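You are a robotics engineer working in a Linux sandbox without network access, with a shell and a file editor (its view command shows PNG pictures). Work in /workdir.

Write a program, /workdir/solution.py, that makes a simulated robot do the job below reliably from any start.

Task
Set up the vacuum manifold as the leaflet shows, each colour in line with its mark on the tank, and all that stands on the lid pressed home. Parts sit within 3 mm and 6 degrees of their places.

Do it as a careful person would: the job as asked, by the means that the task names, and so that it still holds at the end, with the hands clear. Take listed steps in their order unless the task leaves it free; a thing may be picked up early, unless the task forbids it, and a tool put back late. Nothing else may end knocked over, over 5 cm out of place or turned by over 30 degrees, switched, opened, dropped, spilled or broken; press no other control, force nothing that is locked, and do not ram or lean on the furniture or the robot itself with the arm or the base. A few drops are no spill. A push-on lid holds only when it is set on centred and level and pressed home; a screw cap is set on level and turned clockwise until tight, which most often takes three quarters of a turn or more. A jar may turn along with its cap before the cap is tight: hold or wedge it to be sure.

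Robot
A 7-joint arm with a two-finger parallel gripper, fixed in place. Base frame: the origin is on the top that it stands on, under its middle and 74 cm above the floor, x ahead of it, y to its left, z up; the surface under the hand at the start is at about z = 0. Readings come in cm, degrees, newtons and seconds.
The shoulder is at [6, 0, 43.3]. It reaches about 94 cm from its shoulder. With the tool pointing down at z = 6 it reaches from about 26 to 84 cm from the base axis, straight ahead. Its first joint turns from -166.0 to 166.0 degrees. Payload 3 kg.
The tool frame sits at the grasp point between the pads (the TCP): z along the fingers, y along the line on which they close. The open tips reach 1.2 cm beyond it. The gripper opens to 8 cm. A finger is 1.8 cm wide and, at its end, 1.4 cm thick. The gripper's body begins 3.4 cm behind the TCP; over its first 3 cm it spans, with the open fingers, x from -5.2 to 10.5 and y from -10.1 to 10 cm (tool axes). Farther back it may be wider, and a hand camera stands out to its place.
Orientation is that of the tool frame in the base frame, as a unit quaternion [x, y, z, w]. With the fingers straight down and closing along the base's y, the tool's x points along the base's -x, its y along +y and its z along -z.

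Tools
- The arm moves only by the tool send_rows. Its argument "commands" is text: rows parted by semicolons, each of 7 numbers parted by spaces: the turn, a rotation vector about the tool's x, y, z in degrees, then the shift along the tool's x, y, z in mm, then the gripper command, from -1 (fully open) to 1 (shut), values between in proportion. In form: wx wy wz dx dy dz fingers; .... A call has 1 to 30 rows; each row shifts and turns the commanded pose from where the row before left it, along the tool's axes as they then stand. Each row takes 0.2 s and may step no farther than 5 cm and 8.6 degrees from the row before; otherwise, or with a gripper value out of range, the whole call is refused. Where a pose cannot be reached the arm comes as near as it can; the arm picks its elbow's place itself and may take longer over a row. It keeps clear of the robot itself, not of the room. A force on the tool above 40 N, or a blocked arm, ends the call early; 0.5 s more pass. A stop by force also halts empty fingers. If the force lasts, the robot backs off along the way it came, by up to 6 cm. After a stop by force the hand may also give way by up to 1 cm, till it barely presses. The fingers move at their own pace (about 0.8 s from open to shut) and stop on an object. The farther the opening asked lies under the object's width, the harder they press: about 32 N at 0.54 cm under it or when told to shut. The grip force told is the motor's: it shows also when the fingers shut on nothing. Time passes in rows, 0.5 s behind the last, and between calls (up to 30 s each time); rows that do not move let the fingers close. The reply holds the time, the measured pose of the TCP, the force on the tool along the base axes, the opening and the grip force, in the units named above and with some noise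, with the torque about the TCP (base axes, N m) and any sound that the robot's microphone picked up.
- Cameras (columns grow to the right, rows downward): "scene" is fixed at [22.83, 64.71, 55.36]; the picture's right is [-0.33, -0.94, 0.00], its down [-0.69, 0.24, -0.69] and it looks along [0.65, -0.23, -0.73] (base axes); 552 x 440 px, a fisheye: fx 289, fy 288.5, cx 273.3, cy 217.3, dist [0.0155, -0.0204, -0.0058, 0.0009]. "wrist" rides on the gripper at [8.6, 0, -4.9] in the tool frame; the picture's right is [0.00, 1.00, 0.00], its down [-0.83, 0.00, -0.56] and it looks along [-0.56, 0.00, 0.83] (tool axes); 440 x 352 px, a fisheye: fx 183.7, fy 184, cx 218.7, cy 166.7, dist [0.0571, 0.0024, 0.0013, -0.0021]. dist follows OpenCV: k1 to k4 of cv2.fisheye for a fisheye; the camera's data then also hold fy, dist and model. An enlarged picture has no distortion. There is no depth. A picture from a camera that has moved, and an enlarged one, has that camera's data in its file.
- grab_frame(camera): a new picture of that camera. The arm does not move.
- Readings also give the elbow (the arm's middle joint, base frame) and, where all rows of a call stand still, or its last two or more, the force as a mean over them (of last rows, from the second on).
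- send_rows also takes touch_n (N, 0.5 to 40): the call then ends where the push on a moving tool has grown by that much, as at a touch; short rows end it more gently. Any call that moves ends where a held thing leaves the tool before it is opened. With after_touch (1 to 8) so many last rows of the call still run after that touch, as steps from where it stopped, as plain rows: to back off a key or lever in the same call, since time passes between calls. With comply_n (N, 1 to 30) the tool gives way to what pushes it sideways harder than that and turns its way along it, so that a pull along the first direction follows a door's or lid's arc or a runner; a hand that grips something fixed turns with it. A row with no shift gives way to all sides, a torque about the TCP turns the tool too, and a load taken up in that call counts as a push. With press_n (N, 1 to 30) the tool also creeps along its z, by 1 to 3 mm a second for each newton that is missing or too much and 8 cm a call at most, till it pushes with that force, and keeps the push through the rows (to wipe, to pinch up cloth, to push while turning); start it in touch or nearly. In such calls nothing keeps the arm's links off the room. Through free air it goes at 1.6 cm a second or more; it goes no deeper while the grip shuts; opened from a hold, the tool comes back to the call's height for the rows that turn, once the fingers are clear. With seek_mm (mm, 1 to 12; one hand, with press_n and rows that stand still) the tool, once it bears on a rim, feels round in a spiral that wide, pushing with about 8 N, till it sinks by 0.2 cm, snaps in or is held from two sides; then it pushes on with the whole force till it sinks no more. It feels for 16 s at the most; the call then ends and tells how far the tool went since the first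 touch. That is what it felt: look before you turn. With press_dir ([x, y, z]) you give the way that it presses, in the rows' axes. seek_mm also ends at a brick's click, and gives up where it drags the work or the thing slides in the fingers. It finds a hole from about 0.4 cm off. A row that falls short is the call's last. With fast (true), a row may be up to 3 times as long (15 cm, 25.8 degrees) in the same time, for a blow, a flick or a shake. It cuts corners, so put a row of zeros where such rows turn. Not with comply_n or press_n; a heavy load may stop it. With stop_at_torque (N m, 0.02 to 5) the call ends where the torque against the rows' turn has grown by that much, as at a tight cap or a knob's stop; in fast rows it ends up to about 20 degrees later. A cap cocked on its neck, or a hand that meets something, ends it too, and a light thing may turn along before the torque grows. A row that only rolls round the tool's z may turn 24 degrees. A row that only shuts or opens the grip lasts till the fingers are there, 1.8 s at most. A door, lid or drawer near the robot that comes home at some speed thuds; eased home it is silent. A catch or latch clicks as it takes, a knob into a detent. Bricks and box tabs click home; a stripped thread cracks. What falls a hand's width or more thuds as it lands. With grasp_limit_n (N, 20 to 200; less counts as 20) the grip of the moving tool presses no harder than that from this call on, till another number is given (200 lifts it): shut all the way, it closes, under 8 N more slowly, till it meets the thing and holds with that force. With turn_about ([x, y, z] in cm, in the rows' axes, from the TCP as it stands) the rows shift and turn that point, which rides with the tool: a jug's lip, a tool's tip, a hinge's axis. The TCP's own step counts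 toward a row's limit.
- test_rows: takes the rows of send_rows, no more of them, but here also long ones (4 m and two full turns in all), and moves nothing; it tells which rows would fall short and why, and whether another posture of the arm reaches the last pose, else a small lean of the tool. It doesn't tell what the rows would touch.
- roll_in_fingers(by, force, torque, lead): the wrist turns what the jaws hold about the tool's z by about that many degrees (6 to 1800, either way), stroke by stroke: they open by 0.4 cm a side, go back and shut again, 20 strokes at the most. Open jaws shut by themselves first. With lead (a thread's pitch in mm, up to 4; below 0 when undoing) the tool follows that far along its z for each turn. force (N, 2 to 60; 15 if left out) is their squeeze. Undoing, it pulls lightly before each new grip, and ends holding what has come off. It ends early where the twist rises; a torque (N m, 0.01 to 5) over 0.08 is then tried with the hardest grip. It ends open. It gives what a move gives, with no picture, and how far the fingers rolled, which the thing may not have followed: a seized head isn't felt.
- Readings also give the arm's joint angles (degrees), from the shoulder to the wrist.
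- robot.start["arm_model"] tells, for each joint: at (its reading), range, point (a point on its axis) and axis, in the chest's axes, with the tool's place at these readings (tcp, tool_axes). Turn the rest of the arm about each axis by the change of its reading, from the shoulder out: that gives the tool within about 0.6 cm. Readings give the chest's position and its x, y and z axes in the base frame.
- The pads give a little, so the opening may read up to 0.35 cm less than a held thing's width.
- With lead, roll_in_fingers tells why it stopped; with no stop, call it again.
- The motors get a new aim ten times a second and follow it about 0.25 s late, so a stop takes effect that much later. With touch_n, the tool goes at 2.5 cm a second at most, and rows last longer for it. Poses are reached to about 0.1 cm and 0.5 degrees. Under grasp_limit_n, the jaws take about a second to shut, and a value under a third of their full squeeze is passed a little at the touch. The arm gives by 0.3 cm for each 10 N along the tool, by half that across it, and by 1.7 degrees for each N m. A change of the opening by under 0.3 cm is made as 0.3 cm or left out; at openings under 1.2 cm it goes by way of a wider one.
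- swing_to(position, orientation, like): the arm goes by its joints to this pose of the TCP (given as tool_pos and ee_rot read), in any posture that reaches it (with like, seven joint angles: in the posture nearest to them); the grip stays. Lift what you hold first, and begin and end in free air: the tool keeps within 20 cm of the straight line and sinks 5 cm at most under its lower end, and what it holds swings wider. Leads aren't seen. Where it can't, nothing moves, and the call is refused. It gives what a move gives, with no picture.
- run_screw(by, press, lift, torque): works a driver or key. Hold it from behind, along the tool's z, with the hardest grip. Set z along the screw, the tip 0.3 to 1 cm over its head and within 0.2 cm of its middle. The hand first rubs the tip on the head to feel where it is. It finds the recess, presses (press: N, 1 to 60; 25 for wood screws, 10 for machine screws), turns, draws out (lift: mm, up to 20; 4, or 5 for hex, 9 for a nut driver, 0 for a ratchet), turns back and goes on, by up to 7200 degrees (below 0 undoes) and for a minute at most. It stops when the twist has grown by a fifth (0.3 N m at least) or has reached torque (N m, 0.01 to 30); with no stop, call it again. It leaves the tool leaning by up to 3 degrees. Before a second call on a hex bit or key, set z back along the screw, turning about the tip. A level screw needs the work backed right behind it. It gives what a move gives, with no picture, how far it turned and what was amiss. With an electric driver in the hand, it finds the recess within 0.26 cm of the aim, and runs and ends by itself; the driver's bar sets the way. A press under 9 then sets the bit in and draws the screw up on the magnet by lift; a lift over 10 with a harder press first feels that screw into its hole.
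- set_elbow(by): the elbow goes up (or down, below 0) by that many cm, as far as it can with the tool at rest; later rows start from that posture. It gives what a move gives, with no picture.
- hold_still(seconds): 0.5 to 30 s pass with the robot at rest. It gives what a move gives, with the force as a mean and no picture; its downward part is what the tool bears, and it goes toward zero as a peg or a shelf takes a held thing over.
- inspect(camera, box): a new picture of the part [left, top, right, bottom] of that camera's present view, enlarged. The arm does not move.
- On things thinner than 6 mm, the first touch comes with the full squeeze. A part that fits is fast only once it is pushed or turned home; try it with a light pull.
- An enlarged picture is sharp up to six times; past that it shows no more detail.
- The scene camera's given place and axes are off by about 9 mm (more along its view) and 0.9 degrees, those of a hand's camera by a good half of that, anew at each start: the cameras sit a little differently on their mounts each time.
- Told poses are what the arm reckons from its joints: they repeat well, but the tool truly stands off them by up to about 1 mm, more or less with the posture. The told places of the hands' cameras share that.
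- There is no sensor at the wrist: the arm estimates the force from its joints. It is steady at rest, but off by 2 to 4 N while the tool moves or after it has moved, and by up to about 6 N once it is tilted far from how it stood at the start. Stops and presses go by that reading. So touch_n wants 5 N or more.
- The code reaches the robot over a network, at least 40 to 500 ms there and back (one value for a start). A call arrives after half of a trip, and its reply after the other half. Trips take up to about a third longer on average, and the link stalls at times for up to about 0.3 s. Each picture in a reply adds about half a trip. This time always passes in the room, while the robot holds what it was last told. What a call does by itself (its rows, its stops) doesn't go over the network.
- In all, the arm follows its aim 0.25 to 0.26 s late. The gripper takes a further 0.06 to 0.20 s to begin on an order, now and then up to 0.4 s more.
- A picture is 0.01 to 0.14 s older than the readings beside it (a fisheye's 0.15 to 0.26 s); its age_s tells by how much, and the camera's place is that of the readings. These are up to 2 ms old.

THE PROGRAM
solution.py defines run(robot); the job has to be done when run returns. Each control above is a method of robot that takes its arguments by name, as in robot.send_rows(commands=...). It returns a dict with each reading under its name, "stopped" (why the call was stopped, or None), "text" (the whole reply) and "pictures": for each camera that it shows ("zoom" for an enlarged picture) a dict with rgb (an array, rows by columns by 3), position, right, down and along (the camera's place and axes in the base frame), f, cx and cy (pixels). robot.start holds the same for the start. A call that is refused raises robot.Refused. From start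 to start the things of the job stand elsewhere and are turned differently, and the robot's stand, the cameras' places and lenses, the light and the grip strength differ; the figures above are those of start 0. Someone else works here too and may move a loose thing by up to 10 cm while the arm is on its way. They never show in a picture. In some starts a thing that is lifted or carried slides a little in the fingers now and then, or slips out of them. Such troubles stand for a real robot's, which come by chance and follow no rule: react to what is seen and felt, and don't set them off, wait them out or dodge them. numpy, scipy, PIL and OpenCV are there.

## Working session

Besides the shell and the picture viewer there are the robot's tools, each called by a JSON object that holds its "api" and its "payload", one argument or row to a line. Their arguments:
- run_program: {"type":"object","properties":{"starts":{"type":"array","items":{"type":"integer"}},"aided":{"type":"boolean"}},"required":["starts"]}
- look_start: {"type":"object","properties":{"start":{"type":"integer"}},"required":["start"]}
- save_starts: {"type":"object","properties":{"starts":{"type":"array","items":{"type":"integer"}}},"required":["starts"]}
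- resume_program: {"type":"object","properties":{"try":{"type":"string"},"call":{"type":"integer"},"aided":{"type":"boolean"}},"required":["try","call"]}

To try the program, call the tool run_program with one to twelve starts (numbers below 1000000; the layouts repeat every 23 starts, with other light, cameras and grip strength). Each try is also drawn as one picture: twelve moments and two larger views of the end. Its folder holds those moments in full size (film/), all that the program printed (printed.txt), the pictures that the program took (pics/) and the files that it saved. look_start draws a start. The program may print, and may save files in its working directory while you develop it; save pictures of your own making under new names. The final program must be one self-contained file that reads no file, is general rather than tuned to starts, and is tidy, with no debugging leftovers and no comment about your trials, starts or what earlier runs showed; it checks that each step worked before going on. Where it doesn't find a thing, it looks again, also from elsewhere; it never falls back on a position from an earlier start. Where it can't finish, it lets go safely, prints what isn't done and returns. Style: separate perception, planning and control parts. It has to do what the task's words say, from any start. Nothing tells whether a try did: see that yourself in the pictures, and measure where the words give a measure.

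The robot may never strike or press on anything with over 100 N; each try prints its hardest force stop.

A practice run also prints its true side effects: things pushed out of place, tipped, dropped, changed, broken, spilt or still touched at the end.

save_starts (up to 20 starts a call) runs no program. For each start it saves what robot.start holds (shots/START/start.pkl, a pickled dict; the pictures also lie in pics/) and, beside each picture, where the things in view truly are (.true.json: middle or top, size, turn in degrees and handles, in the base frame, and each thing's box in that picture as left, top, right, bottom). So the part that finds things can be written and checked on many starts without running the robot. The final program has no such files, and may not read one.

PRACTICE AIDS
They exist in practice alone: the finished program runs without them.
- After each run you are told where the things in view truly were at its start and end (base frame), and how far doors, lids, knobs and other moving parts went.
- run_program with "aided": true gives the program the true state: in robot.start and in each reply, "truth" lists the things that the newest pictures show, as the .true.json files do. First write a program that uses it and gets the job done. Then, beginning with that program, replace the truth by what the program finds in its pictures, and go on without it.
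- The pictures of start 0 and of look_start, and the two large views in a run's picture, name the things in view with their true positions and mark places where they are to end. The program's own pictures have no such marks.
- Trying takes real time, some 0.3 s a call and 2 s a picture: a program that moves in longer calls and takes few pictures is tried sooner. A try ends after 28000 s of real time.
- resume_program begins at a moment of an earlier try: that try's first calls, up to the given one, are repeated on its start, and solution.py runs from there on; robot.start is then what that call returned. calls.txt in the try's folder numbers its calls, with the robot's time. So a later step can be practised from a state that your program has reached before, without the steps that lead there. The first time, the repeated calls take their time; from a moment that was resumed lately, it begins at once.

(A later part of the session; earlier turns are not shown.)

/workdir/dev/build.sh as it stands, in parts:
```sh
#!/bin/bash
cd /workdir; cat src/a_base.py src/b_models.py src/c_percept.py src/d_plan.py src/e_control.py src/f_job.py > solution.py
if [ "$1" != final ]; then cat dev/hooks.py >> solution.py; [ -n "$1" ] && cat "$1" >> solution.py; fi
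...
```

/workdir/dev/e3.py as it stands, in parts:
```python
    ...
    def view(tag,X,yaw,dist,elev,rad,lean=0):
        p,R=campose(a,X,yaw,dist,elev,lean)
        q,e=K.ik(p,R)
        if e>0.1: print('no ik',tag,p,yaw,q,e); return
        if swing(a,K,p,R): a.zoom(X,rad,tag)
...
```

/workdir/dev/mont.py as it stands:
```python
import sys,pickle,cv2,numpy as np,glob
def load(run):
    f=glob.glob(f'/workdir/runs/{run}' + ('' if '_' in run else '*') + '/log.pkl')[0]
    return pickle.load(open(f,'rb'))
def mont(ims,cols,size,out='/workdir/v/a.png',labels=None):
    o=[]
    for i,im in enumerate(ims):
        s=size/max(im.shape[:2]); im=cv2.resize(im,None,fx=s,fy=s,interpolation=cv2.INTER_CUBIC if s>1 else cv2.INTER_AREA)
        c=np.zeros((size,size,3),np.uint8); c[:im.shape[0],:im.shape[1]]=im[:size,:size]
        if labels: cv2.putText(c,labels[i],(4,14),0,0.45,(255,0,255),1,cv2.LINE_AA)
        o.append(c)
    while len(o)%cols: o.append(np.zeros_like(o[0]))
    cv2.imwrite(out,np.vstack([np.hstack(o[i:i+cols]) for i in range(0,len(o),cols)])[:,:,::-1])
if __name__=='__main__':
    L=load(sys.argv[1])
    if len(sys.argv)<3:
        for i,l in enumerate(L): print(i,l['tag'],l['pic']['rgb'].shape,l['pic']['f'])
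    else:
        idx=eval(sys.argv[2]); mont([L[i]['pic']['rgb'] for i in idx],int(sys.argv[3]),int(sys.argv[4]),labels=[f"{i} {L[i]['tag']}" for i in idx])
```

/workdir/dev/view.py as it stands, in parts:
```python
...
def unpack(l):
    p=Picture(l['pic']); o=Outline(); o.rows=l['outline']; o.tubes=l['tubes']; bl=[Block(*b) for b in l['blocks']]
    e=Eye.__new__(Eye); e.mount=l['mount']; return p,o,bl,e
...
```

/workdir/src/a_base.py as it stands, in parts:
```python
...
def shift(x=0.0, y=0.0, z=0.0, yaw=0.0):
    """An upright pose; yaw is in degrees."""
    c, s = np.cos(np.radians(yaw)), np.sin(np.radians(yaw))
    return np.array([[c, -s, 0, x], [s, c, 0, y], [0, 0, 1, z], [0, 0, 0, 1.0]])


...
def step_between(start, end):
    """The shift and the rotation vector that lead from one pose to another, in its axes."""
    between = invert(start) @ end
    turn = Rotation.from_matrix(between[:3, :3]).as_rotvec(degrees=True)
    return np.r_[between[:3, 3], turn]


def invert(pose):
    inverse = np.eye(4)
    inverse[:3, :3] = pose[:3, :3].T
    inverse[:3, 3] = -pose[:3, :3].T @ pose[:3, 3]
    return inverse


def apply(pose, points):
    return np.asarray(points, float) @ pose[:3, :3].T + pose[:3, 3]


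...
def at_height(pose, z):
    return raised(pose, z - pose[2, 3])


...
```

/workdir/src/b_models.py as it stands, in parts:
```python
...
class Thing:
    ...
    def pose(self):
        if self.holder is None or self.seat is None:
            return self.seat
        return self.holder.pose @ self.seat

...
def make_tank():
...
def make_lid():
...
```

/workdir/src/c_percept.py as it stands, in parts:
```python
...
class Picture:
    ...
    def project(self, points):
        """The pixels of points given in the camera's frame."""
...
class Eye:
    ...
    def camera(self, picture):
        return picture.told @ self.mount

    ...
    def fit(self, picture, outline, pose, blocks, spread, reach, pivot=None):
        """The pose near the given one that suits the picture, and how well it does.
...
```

```bash
cd /workdir; export OMP_NUM_THREADS=1 OPENBLAS_NUM_THREADS=1; python3 - <<'E'
def sub(f,a,b):
    s=open(f).read(); assert s.count(a)==1,(f,a,s.count(a)); open(f,'w').write(s.replace(a,b))
sub('src/a_base.py','''    inverse = np.eye(4)
    inverse[:3, :3] = pose[:3, :3].T
    inverse[:3, 3] = -pose[:3, :3].T @ pose[:3, 3]
    return inverse
''','''    return np.linalg.inv(pose)
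''')
E
cat > dev/an3.py <<'E'
import sys; sys.argv=sys.argv[:1]
exec(open('/workdir/dev/view.py').read().split("if __name__")[0])
tank=make_tank(); lid=make_lid()
for s in (0,1,2,3,4,5,6,7,9,10,11,12):
    L=load('010_start%d'%s)
    k=[i for i,l in enumerate(L) if 'held lid' in l['tag']][0]
    l=L[k-1]; p,o,bl,e=unpack(l)
    a,f=e.fit(p,tank.outline,l['pose0'],bl,[1,1,.08,.01,.01,3],.8)
    a2,f2=e.fit(p,tank.outline,at_height(l['pose0'],0),bl,[1,1,.02,.01,.01,3],.8)
    # rim in the last vial's highway look
    j=[i for i,l in enumerate(L) if 'held blue vial' in l['tag']][0]
    l3=L[j+1]; p3,o3,bl3,e3=unpack(l3)
    a3,f3=e3.fit(p3,tank.outline,l['pose0'],bl3,[1,1,.08,.01,.01,3],.8)
    ref=L[k+2]['pose']@shift(z=-8)
    g=lambda a: step_between(ref,a)[[0,1,2,5]]
    print(s,'used',g(l['pose']),'rim',g(a),'%.2f %d'%f[1:],'rim z0',g(a2),'vial view',g(a3),'%.2f %d'%f3[1:])
E
python3 dev/an3.py; cat > dev/v4.py <<'E'
import sys; sys.argv=sys.argv[:1]
exec(open('/workdir/dev/view.py').read().split("if __name__")[0])
ims=[]
def wire(im,p,ic,pts,c):
    u=(p.project(apply(ic,pts))+.5)*2-.5
    cv2.polylines(im,[(u*16).astype(np.int32)],False,c,1,cv2.LINE_AA,4)
for s,name,yaw in ((0,'red',0),(9,'red',24.2),(10,'red',11.4),(3,'green',0),(4,'yellow',0),(12,'blue',0)):
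    L=load('010_start%d'%s); l=[l for l in L if 'held %s tap'%name in l['tag']][0]; p,o,bl,e=unpack(l)
    im=cv2.resize(np.clip(p.data['rgb']*1.3,0,255).astype(np.uint8),None,fx=2,fy=2,interpolation=cv2.INTER_CUBIC)
    ic=invert(e.camera(p))@l['pose']@shift(yaw=yaw); a=np.linspace(0,2*np.pi,40); Z=1.85
    for y in (0.85,-1.2): wire(im,p,ic,np.c_[.33*np.cos(a),0*a+y,Z+.33*np.sin(a)],(0,255,255))
    for y in (-1.2,-1.5): wire(im,p,ic,np.array([[-.8,y,Z-.25],[.8,y,Z-.25],[.8,y,Z+.25],[-.8,y,Z+.25],[-.8,y,Z-.25]]),(255,0,255))
    ims.append(im[:600,140:800])
mont(ims,3,640)
E
python3 dev/v4.py
```

```text
0 used [ 0.15 -0.01  0.21  0.01] rim [0.21 0.05 0.14 0.02] 0.88 130 rim z0 [0.21 0.03 0.17 0.02] vial view [ 0.26  0.    0.18 -0.01] 0.91 71
1 used [ 0.15 -0.06  0.14 -0.22] rim [ 0.24 -0.02  0.08 -0.25] 0.89 133 rim z0 [ 0.24 -0.03  0.09 -0.25] vial view [ 0.25 -0.06  0.08 -0.2 ] 0.81 57
2 used [-0.07 -0.02  0.03  0.01] rim [-0.06 -0.13  0.11  0.06] 0.82 132 rim z0 [-0.06 -0.13  0.11  0.07] vial view [ 0.05 -0.12  0.16  0.19] 0.90 74
3 used [ 0.11  0.03 -0.03  0.05] rim [ 0.1  -0.12  0.08 -0.07] 0.91 134 rim z0 [ 0.1  -0.13  0.08 -0.07] vial view [ 0.08 -0.18  0.07 -0.19] 0.90 75
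4 used [ 0.08 -0.09  0.07  0.23] rim [ 0.04 -0.08  0.06  0.2 ] 0.87 130 rim z0 [ 0.04 -0.11  0.1   0.19] vial view [ 0.04 -0.12  0.08  0.19] 0.90 59
5 used [ 0.43  0.15 -0.34  0.26] rim [ 0.66 -0.08 -0.25 -0.13] 0.85 124 rim z0 [ 0.66 -0.06 -0.26 -0.11] vial view [ 0.7  -0.14 -0.25 -0.01] 0.84 62
6 used [ 0.11  0.07  0.05 -0.2 ] rim [ 0.13  0.12 -0.01 -0.35] 0.89 134 rim z0 [ 0.13  0.1  -0.   -0.35] vial view [ 0.09  0.13  0.   -0.41] 0.90 77
7 used [-0.17  0.04  0.08 -0.33] rim [-0.16  0.04  0.09 -0.4 ] 0.75 99 rim z0 [-0.16  0.04  0.09 -0.41] vial view [-0.12  0.04  0.11 -0.42] 0.91 69
9 used [-0.09  0.19  0.04  0.04] rim [-0.08  0.02  0.04  0.63] 0.50 91 rim z0 [-0.08  0.03  0.04  0.64] vial view [-0.01  0.03  0.04  0.59] 0.91 73
10 used [ 0.11 -0.01  0.09  0.39] rim [ 0.13 -0.05  0.11  0.39] 0.81 125 rim z0 [ 0.13 -0.07  0.14  0.41] vial view [0.1  0.   0.11 0.41] 0.77 51
11 used [-0.08  0.14  0.12  0.64] rim [-0.09  0.12  0.05  0.85] 0.44 83 rim z0 [-0.09  0.12  0.05  0.84] vial view [0.02 0.14 0.08 0.81] 0.89 70
12 used [ 0.15 -0.07  0.09  0.18] rim [ 0.14 -0.08  0.12  0.15] 0.90 133 rim z0 [ 0.14 -0.08  0.12  0.14] vial view [ 0.03 -0.05  0.17  0.19] 0.77 53
```

View /workdir/v/a.png

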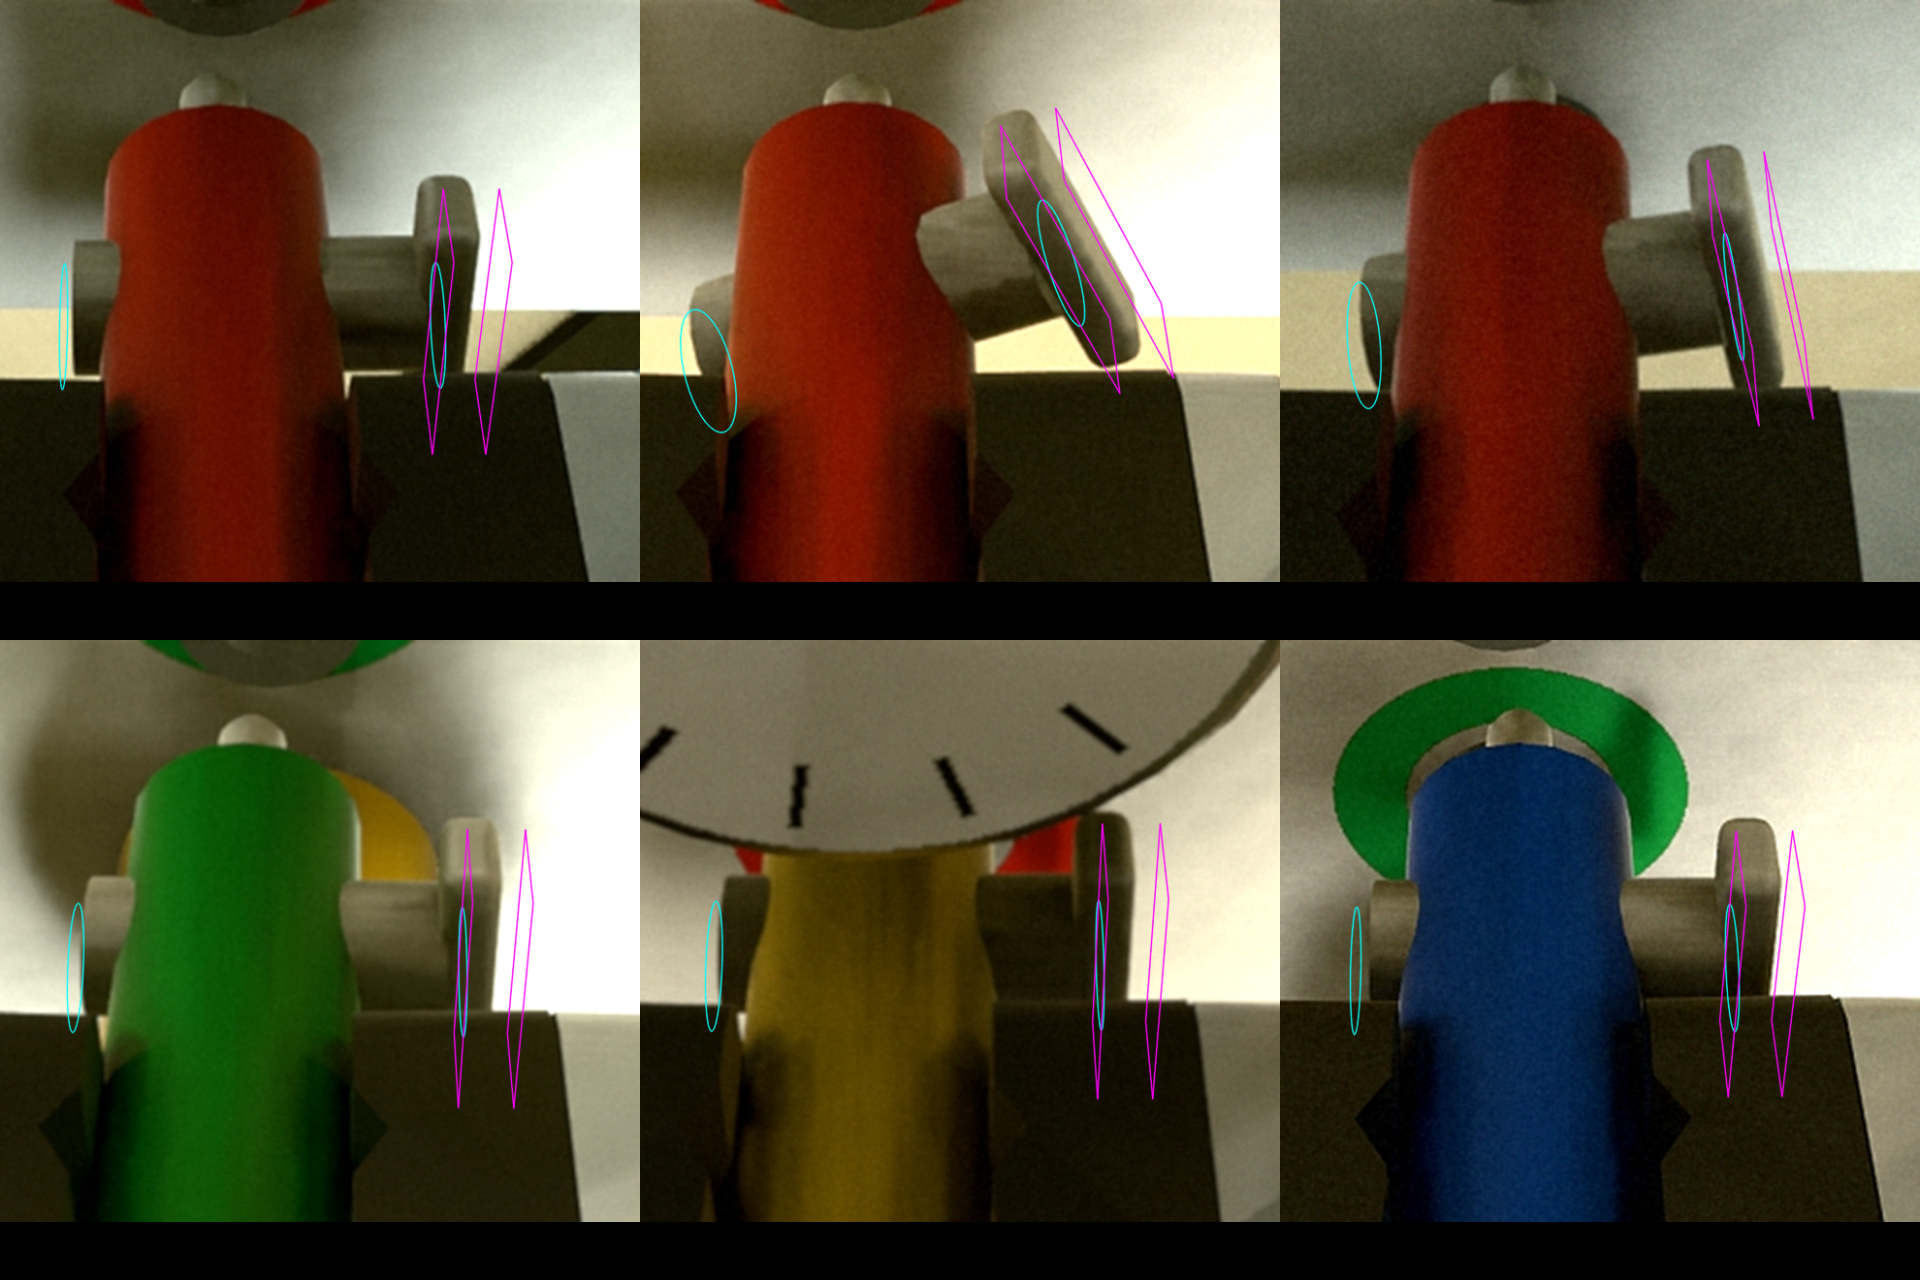

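```bash
cd /workdir; ls; ls dev src; wc -l src/*.py; cat dev/build.sh; cat src/a_base.py src/b_models.py
```

```text
dev
pics
runs
shots
solution.py
src
start0
v
dev:
an1.py
an2.py
an3.py
build.sh
core0.py
e1.py
e2.py
e3.py
e4.py
e5.py
explib.py
hooks.py
lay.py
meas.py
meas2.py
meas3.py
meas4.py
meas5.py
mont.py
show.sh
t_col.py
t_hand.py
t_ik.py
t_plan.py
t_prof.py
t_search.py
v2.py
v3.py
v4.py
view.py
x_short.py
x_stats.py

src:
a_base.py
b_models.py
c_percept.py
d_plan.py
e_control.py
f_job.py
  169 src/a_base.py
  278 src/b_models.py
  242 src/c_percept.py
  175 src/d_plan.py
   98 src/e_control.py
  304 src/f_job.py
 1266 total
#!/bin/bash
cd /workdir; cat src/a_base.py src/b_models.py src/c_percept.py src/d_plan.py src/e_control.py src/f_job.py > solution.py
if [ "$1" != final ]; then cat dev/hooks.py >> solution.py; [ -n "$1" ] && cat "$1" >> solution.py; fi
python3 -m pyflakes solution.py 2>/dev/null; python3 -c "import ast;ast.parse(open('solution.py').read())"; wc -l solution.py
"""Sets up the vacuum manifold as its leaflet shows.

The carrier goes into the tank, the vials into the carrier and the lid onto the tank; then
the gauge, the stoppers, the taps and the cartridges are pressed home on the lid.

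Lengths are in cm. A pose is a 4 x 4 matrix. The frame of the tank, the carrier and the lid
has x towards the blue end and y away from the side that bears the tank's colour marks.
"""
import heapq
import itertools
from collections import namedtuple

import cv2
import numpy as np
from scipy.spatial.transform import Rotation


class Trouble(Exception):
    """A step did not work; it may be tried again."""


class Dropped(Trouble):
    """The fingers no longer hold what they held."""


class Lost(Trouble):
    """A thing is not where it was last seen."""

    def __init__(self, thing):
        super().__init__(f"the {thing.name} is not where it was")
        self.thing = thing


class Stuck(Exception):
    """The job cannot be carried on."""


# ======================================================================================
# Geometry
# ======================================================================================

SHOULDER = np.array([6.0, 0.0])


def shift(x=0.0, y=0.0, z=0.0, yaw=0.0):
    """An upright pose; yaw is in degrees."""
    c, s = np.cos(np.radians(yaw)), np.sin(np.radians(yaw))
    return np.array([[c, -s, 0, x], [s, c, 0, y], [0, 0, 1, z], [0, 0, 0, 1.0]])


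def nudge(step):
    """The pose made of a shift and a rotation vector in degrees."""
    pose = shift(*step[:3])
    pose[:3, :3] = cv2.Rodrigues(np.radians(np.asarray(step[3:6], float)))[0]
    return pose


def step_between(start, end):
    """The shift and the rotation vector that lead from one pose to another, in its axes."""
    between = invert(start) @ end
    turn = Rotation.from_matrix(between[:3, :3]).as_rotvec(degrees=True)
    return np.r_[between[:3, 3], turn]


def invert(pose):
    return np.linalg.inv(pose)


def apply(pose, points):
    return np.asarray(points, float) @ pose[:3, :3].T + pose[:3, 3]


def raised(pose, by):
    return shift(z=by) @ pose


def at_height(pose, z):
    return raised(pose, z - pose[2, 3])


def wrapped(angle, middle=0.0):
    return (angle - middle + 180) % 360 - 180 + middle


def yaw_of(pose):
    return np.degrees(np.arctan2(pose[1, 0], pose[0, 0]))


def tilt_of(pose):
    return np.degrees(np.arccos(np.clip(pose[2, 2], -1, 1)))


def hand_pose(point, heading, lean=0.0):
    """The tool at a point, its camera facing the heading, its fingers leaning that way."""
    return shift(*point, heading) @ nudge([0, 0, 0, 0, 180 - lean, 0])


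def heading_of(hand):
    return np.degrees(np.arctan2(-hand[0, 1], hand[1, 1]))


def to_polar(hand):
    """Radius and azimuth about the shoulder, height, the wrist's twist and the lean."""
    x, y = hand[:2, 3] - SHOULDER
    azimuth, heading = np.degrees(np.arctan2(y, x)), heading_of(hand)
    fingers = (shift(yaw=-heading) @ hand)[:3, 2]
    return np.array([np.hypot(x, y), azimuth, hand[2, 3], wrapped(azimuth - heading, -45),
                     np.degrees(np.arctan2(fingers[0], -fingers[2]))])


def from_polar(radius, azimuth, z, twist=0.0, lean=0.0):
    x, y = SHOULDER + radius * shift(yaw=azimuth)[:2, 0]
    return hand_pose([x, y, z], azimuth - twist, lean)


class Block:
    """A box or a post that the hand must keep off. Unless it is clear it blocks the view."""

    def __init__(self, pose, half, rounding=0.0, clear=False):
        self.pose, self.half = pose, np.asarray(half, float)
        self.rounding, self.clear = rounding, clear

    @classmethod
    def box(cls, x, y, half_x, half_y, bottom, top, rounding=0.0):
        return cls(shift(x, y, (bottom + top) / 2), [half_x, half_y, (top - bottom) / 2], rounding)

    @classmethod
    def post(cls, x, y, radius, bottom, top):
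        return cls.box(x, y, radius, radius, bottom, top, radius)

    def placed(self, pose):
        return Block(pose @ self.pose, self.half, self.rounding, self.clear)

    def corners(self):
        return apply(self.pose, np.array(list(itertools.product((-1, 1), repeat=3))) * self.half)

    def skin(self, spacing):
        """Points on the block's faces."""
        lines = [np.linspace(-h, h, int(np.ceil(2 * h / spacing)) + 1) for h in self.half]
        grid = np.stack(np.meshgrid(*lines), -1).reshape(-1, 3)
        grid = grid[np.isclose(np.abs(grid), self.half).any(1)]
        if self.rounding:
            reach = np.linalg.norm(grid[:, :2], axis=1, keepdims=True)
            grid[:, :2] *= self.rounding / np.maximum(reach, self.rounding)
        return apply(self.pose, grid)

    def distance(self, points):
        """How far each point lies outside the block."""
        local = self.pose[:3, :3].T @ (points - self.pose[:3, 3]).T
        x, y, z = np.maximum(np.abs(local) - self.half[:, None]
                             + [[self.rounding], [self.rounding], [0]], 0)
        return np.sqrt(np.maximum(np.sqrt(x * x + y * y) - self.rounding, 0) ** 2 + z * z)

    def hides(self, points, eye):
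        """Which points the block hides from an eye; those on its own faces stay visible."""
        local, half = invert(self.pose), self.half - 0.1
        points = apply(local, points)
        ray = apply(local, eye) - points + 1e-9
        first, second = (-half - points) / ray, (half - points) / ray
        enter, leave = np.minimum(first, second).max(1), np.maximum(first, second).min(1)
        if self.rounding:
            square = (ray[:, :2] ** 2).sum(1)
            middle = -(points[:, :2] * ray[:, :2]).sum(1) / square
            chord = middle ** 2 + (half[0] ** 2 - (points[:, :2] ** 2).sum(1)) / square
            chord = np.sqrt(np.maximum(chord, 0))
            enter, leave = np.maximum(enter, middle - chord), np.minimum(leave, middle + chord)
        return np.maximum(enter, 0) < np.minimum(leave, 1)


# ======================================================================================
# Models: the measures of the kit and of the robot, and the edges that a camera sees
# ======================================================================================

TONES = {name: np.array(weights, float) for name, weights in dict(
    red=(1, -1, 0), yellow=(.5, .5, -1), green=(-1, 1, 0), blue=(-1, 0, 1),
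    white=(0, 0, 1), light=(.4, .4, .2), dark=(-.4, -.4, -.2)).items()}
HUES = dict(red=2, yellow=48, green=130, blue=215)
STATIONS = dict(red=-6.8, yellow=-3.6, green=3.6, blue=6.8)
END_PORTS = (-10.0, 10.0)
TRAY_COLUMNS, TRAY_ROW, TRAY_TOP = (-7.5, -2.5, 2.5, 7.5), 2.75, 1.8
TANK_FLOOR, TANK_RIM, MARK_HEIGHT = 1.2, 8.6, 1.65
CARRIER_FLOOR, CARRIER_TOP = 0.4, 3.2
LID_SPIGOT, LID_TOP, PORT_TOP, SOCKET_TOP = 0.6, 1.8, 2.7, 3.8

# height: from foot to top; entry: how deep the foot goes into its seat; grip: the height
# of the TCP over the foot; lean_rise: what it grows by for each degree that the hand leans;
# width: between the pads; press: the push that seats it, in N; keyed: its turn matters.
Kind = namedtuple("Kind", "name height entry grip lean_rise width press keyed")
CARRIER = Kind("carrier", 6.4, TANK_RIM - TANK_FLOOR, 6.2, 0.005, 1.3, 0, True)
VIAL = Kind("vial", 5.8, CARRIER_TOP - CARRIER_FLOOR, 5.8, 0.02, 1.6, 0, False)
LID = Kind("lid", SOCKET_TOP, LID_SPIGOT, 3.3, 0.01, 2.44, 15, True)
GAUGE = Kind("gauge", 3.7, 1.1, 3.2, 0.0, 3.95, 25, True)
STOPPER = Kind("stopper", 2.5, 0.8, 2.3, 0.01, 1.26, 25, False)
TAP = Kind("tap", 3.8, 0.8, 3.65, 0.01, 1.26, 25, True)
CARTRIDGE = Kind("cartridge", 6.6, 0.8, 5.5, 0.0, 1.56, 25, False)
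COLOURED_BANDS = {VIAL: (4.0, 5.4), TAP: (2.4, 3.7), CARTRIDGE: (3.2, 6.2)}

SHOULDER_HEIGHT, ARM_LENGTHS, ELBOW_OFFSET = 43.3, (31.6, 38.4), 8.25
WRIST_OFFSET, HAND_LENGTH = 8.8, 20.7
JOINT_RANGES = np.array([[-160, 160], [-96, 96], [-160, 160], [36, 172.5], [-120, 120],
                         [-30, 175], [-204, 114]])
STAND_PLATE = Block.box(-2.6, 4.3, 17.4, 17.4, 6.7, 10.0)
STAND = [STAND_PLATE, Block.post(0, 0, 11.0, 0, 6.7), Block.post(*SHOULDER, 8.5, 10.0, 50.0)]
HAND_BODY = [Block.box(0, 0, 2.1, 10.3, -11.5, -3.4), Block.box(-4.2, 0, 1.1, 2.0, -8.8, -4.4),
             Block(nudge([9.45, 0, -6.6, 0, -34, 0]), [1.7, 2.0, 1.3])]


def finger_blocks(opening):
    """The pads and the slanting shanks of the two fingers, in the tool frame."""
    blocks = []
    for side in (-1, 1):
        blocks.append(Block.box(0, side * (opening / 2 + 0.73), 0.9, 0.73, -0.7, 1.2))
        blocks.append(Block(nudge([0, side * (opening / 2 + 1.8), -1.7, side * 33, 0, 0]),
                            [1.05, 0.35, 1.25]))
    return blocks


Samples = namedtuple("Samples", "points tangents outward tones")


class Outline:
    """Points on a thing's edges. Each has a tone that is stronger inside than outside."""

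    def __init__(self):
        self.rows = np.zeros((0, 5, 3))
        self.tubes = []

    def _add(self, points, tangents, outward, tone, facing):
        columns = np.broadcast_arrays(points, tangents, outward, tone, facing)
        self.rows = np.concatenate([self.rows, np.stack(columns, 1)])
        return self

    @staticmethod
    def _circle(x, y, z, radius, count):
        angles = np.arange(count) * 2 * np.pi / count
        radial = np.c_[np.cos(angles), np.sin(angles), np.zeros(count)]
        return [x, y, z] + radius * radial, np.cross([0, 0, 1], radial), radial

    def disc(self, x, y, z, radius, tone, count=24, far_only=False):
        """The border of a level disc."""
        points, tangents, radial = self._circle(x, y, z, radius, count)
        return self._add(points, tangents, radial, tone, [0, 0, 0.2] - radial * far_only)

    def hem(self, z, radius, tone, way, count=40):
        """The lower (way -1) or upper (way 1) border of a band round the z axis."""
        points, tangents, radial = self._circle(0, 0, z, radius, count)
        return self._add(points, tangents, [0, 0, way], tone, radial)

    def line(self, start, end, outward, tone, count, facing=(0, 0, 0)):
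        start, end = np.array(start, float), np.array(end, float)
        points = np.linspace(start, end, count + 2)[1:-1]
        return self._add(points, (end - start) / np.linalg.norm(end - start), outward, tone, facing)

    def rectangle(self, half_x, half_y, z, tone, facing=0, counts=(22, 12)):
        """The border of a level plate; facing 1 keeps its near sides, -1 its far sides."""
        for side in (-1, 1):
            across, along = np.array([0, side, 0]), np.array([side, 0, 0])
            self.line([-half_x, side * half_y, z], [half_x, side * half_y, z], across, tone,
                      counts[0], facing * across)
            self.line([side * half_x, -half_y, z], [side * half_x, half_y, z], along, tone,
                      counts[1], facing * along)
        return self

    def tube(self, bottom, top, radius, tone, count=8):
        """The two flanks of a cylinder round the z axis."""
        self.tubes.append((np.eye(4), np.linspace(bottom, top, count + 2)[1:-1], radius, tone))
        return self

    def join(self, other, pose):
        rows = other.rows.copy()
        rows[:, 0] = apply(pose, rows[:, 0])
        rows[:, [1, 2, 4]] = rows[:, [1, 2, 4]] @ pose[:3, :3].T
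        self.rows = np.concatenate([self.rows, rows])
        self.tubes += [(pose @ tube[0],) + tube[1:] for tube in other.tubes]
        return self

    def seen_from(self, eye):
        """The samples that face an eye, given in the thing's frame."""
        sight = eye - self.rows[:, 0]
        sight /= np.linalg.norm(sight, axis=1, keepdims=True)
        grazing = np.where(np.abs(self.rows[:, 2, 2]) > 0.5, 0.2, 0.0)
        rows = [self.rows[(self.rows[:, 4] * sight).sum(1) >= grazing, :4]]
        for pose, heights, radius, tone in self.tubes:
            x, y, _ = apply(invert(pose), eye)
            if np.hypot(x, y) < 3 * radius:
                continue
            for side in (-1, 1):
                angle = np.arctan2(y, x) + side * np.arccos(radius / np.hypot(x, y))
                outward = pose[:3, :3] @ [np.cos(angle), np.sin(angle), 0]
                points = pose[:3, 3] + radius * outward + np.outer(heights, pose[:3, 2])
                rows.append(np.stack(np.broadcast_arrays(points, pose[:3, 2], outward, tone), 1))
        return Samples(*np.concatenate(rows).transpose(1, 0, 2))


class Thing:
    """Something on the bench. It stands by itself, or at a seat on its holder."""

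    def __init__(self, name, outline, blocks, kind=None, colour=None, level=None):
        self.name, self.outline, self.own_blocks = name, outline, blocks
        self.kind, self.colour = kind, colour
        self.level = level
        self.holder, self.seat = None, None

    @property
    def pose(self):
        if self.holder is None or self.seat is None:
            return self.seat
        return self.holder.pose @ self.seat

    def put(self, pose, holder=None):
        self.holder = holder
        self.seat = pose if holder is None or pose is None else invert(holder.pose) @ pose

    def seen_at(self, pose):
        """Notes a new place; whatever bears the thing has moved along with it."""
        if self.holder is None:
            self.seat = pose
        else:
            self.holder.seen_at(pose @ invert(self.seat))

    def root(self):
        """What stands on the bench and bears the thing."""
        return self if self.holder is None else self.holder.root()

    def depth(self):
        """How far the thing has to rise to come free of what holds it."""
        return 0.0 if self.holder is None else self.holder.level - self.seat[2, 3]

    def blocks(self, pose=None):
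        pose = self.pose if pose is None else pose
        return [] if pose is None else [block.placed(pose) for block in self.own_blocks]

    def corners(self, pose=None):
        return np.concatenate([block.corners() for block in self.blocks(pose)])


def make_tank():
    outline = Outline().rectangle(11.7, 4.0, TANK_RIM, TONES["dark"])
    outline.rectangle(11.0, 3.3, TANK_RIM, TONES["light"])
    blocks = [Block.box(0, 0, 12.5, 5.0, 0, 0.8), Block.box(13.1, 0, 1.5, 0.8, 5.0, 7.0)]
    for side in (-1, 1):
        blocks.append(Block.box(0, side * 3.65, 11.7, 0.35, TANK_RIM - 0.6, TANK_RIM))
        blocks.append(Block.box(side * 11.35, 0, 0.35, 4.0, TANK_RIM - 0.6, TANK_RIM))
        for wall in (Block.box(0, side * 3.65, 11.7, 0.35, 0.8, TANK_RIM - 0.6),
                     Block.box(side * 11.35, 0, 0.35, 4.0, 0.8, TANK_RIM - 0.6)):
            blocks.append(Block(wall.pose, wall.half, clear=True))
    return Thing("tank", outline, blocks, level=TANK_RIM)


def colour_rings(z, outer, inner):
    outline = Outline()
    for colour, x in STATIONS.items():
        outline.disc(x, 0, z, outer, TONES[colour]).disc(x, 0, z, inner, -TONES[colour], 18)
    return outline


def make_carrier():
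    outline = colour_rings(CARRIER_TOP, 1.5, 0.95)
    outline.rectangle(10.8, 2.9, CARRIER_TOP, TONES["white"], -1, (14, 6))
    blocks = [Block.box(0, 0, 10.8, 3.1, 0, CARRIER_TOP),
              Block.box(0, 0, 1.1, 0.65, CARRIER_TOP, CARRIER.height)]
    return Thing("carrier", outline, blocks, CARRIER, level=CARRIER_TOP)


def make_lid():
    outline = colour_rings(LID_TOP, 1.42, 0.87)
    outline.rectangle(11.7, 3.98, LID_TOP, TONES["white"], -1, (14, 6))
    blocks = [Block.box(0, 0, 11.7, 4.0, 0, LID_TOP), Block.post(0, 0, 1.22, LID_TOP, SOCKET_TOP)]
    for x in (*STATIONS.values(), *END_PORTS):
        outline.disc(x, 0, PORT_TOP - 0.08, 0.21, TONES["dark"], 8)
        blocks.append(Block.post(x, 0, 0.55, LID_TOP, PORT_TOP - 0.03))
    return Thing("lid", outline, blocks, LID, level=LID_TOP)


def make_part(kind, colour=None):
    """A small part, in a frame at its foot."""
    outline, tone = Outline(), TONES.get(colour)
    if kind is VIAL:
        outline.tube(3.8, 5.6, 0.81, tone).hem(3.8, 0.81, tone, -1).hem(5.6, 0.81, tone, 1)
        blocks = [Block.post(0, 0, 0.8, 0, 5.8)]
    elif kind is TAP:
        outline.tube(0.8, 1.5, 0.63, tone, 4).tube(2.4, 3.8, 0.63, tone, 6)
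        outline.hem(0.8, 0.63, tone, -1).disc(0, 0, 3.8, 0.63, tone, 24, True)
        outline.disc(0, 0, 3.72, 0.21, -tone, 10)
        blocks = [Block.post(0, 0, 0.63, 0.8, 3.8), Block.box(0, -0.35, 0.35, 1.2, 1.5, 2.2),
                  Block.box(0, -1.35, 0.8, 0.15, 1.55, 2.15)]
    elif kind is CARTRIDGE:
        outline.tube(2.8, 6.0, 0.78, tone, 12).hem(2.8, 0.78, tone, -1)
        outline.disc(0, 0, 6.65, 0.635, -tone).disc(0, 0, 6.65, 1.0, tone, 24, True)
        blocks = [Block.post(0, 0, 0.78, 0.8, 6.4), Block.post(0, 0, 1.0, 6.4, 6.65)]
    elif kind is STOPPER:
        outline.tube(0.9, 2.4, 0.63, TONES["dark"]).hem(0.85, 0.63, TONES["dark"], -1)
        outline.disc(0, 0, 2.45, 0.63, TONES["dark"], 24, True)
        blocks = [Block.post(0, 0, 0.63, 0.8, 2.5)]
    else:
        outline.disc(0, 0, 3.8, 1.84, TONES["white"], 32)
        blocks = [Block.post(0, 0, 2.0, 2.0, 3.75), Block.post(0, 0, 0.6, 1.1, 2.0)]
    name = kind.name if colour is None else f"{colour} {kind.name}"
    return Thing(name, outline, blocks, kind, colour, kind.height)


def make_tray():
    outline = Outline().rectangle(10.0, 5.0, TRAY_TOP, TONES["dark"], -1, (26, 16))
    return Thing("tray", outline, [Block.box(0, 0, 10.0, 5.0, 0, TRAY_TOP)], level=TRAY_TOP)


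def tray_row(side, depth, columns=TRAY_COLUMNS):
    return [shift(x, side * TRAY_ROW, TRAY_TOP - depth) for x in columns]


TRAY_PLANS = {
    "vial tray": {VIAL: tray_row(1, 1.4), TAP: tray_row(-1, TAP.entry)},
    "cartridge tray": {CARTRIDGE: tray_row(1, CARTRIDGE.entry),
                       STOPPER: tray_row(-1, STOPPER.entry, TRAY_COLUMNS[:2]),
                       GAUGE: tray_row(-1, GAUGE.entry, [6.0])},
}


class Bench:
    """All that is known of the things and of their places."""

    def __init__(self):
        self.tank, self.carrier, self.lid = make_tank(), make_carrier(), make_lid()
        self.trays = []
        self.things = [self.tank, self.carrier, self.lid]

    def parts(self, kind, colour=None):
        return [thing for thing in self.things if thing.kind is kind and thing.colour == colour]

    def family(self, thing):
        """The thing and all that it bears."""
        borne = [self.family(other) for other in self.things if other.holder is thing]
        return sum(borne, [thing])

    def blocks(self, without=()):
        return STAND + [block for thing in self.things if thing not in without
                        for block in thing.blocks()]

    def outline(self, thing):
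        """The edges of the thing and of all that it bears, in its frame."""
        outline = Outline().join(thing.outline, np.eye(4))
        for other in self.things:
            if other.holder is thing:
                outline.join(self.outline(other), other.seat)
        return outline
```

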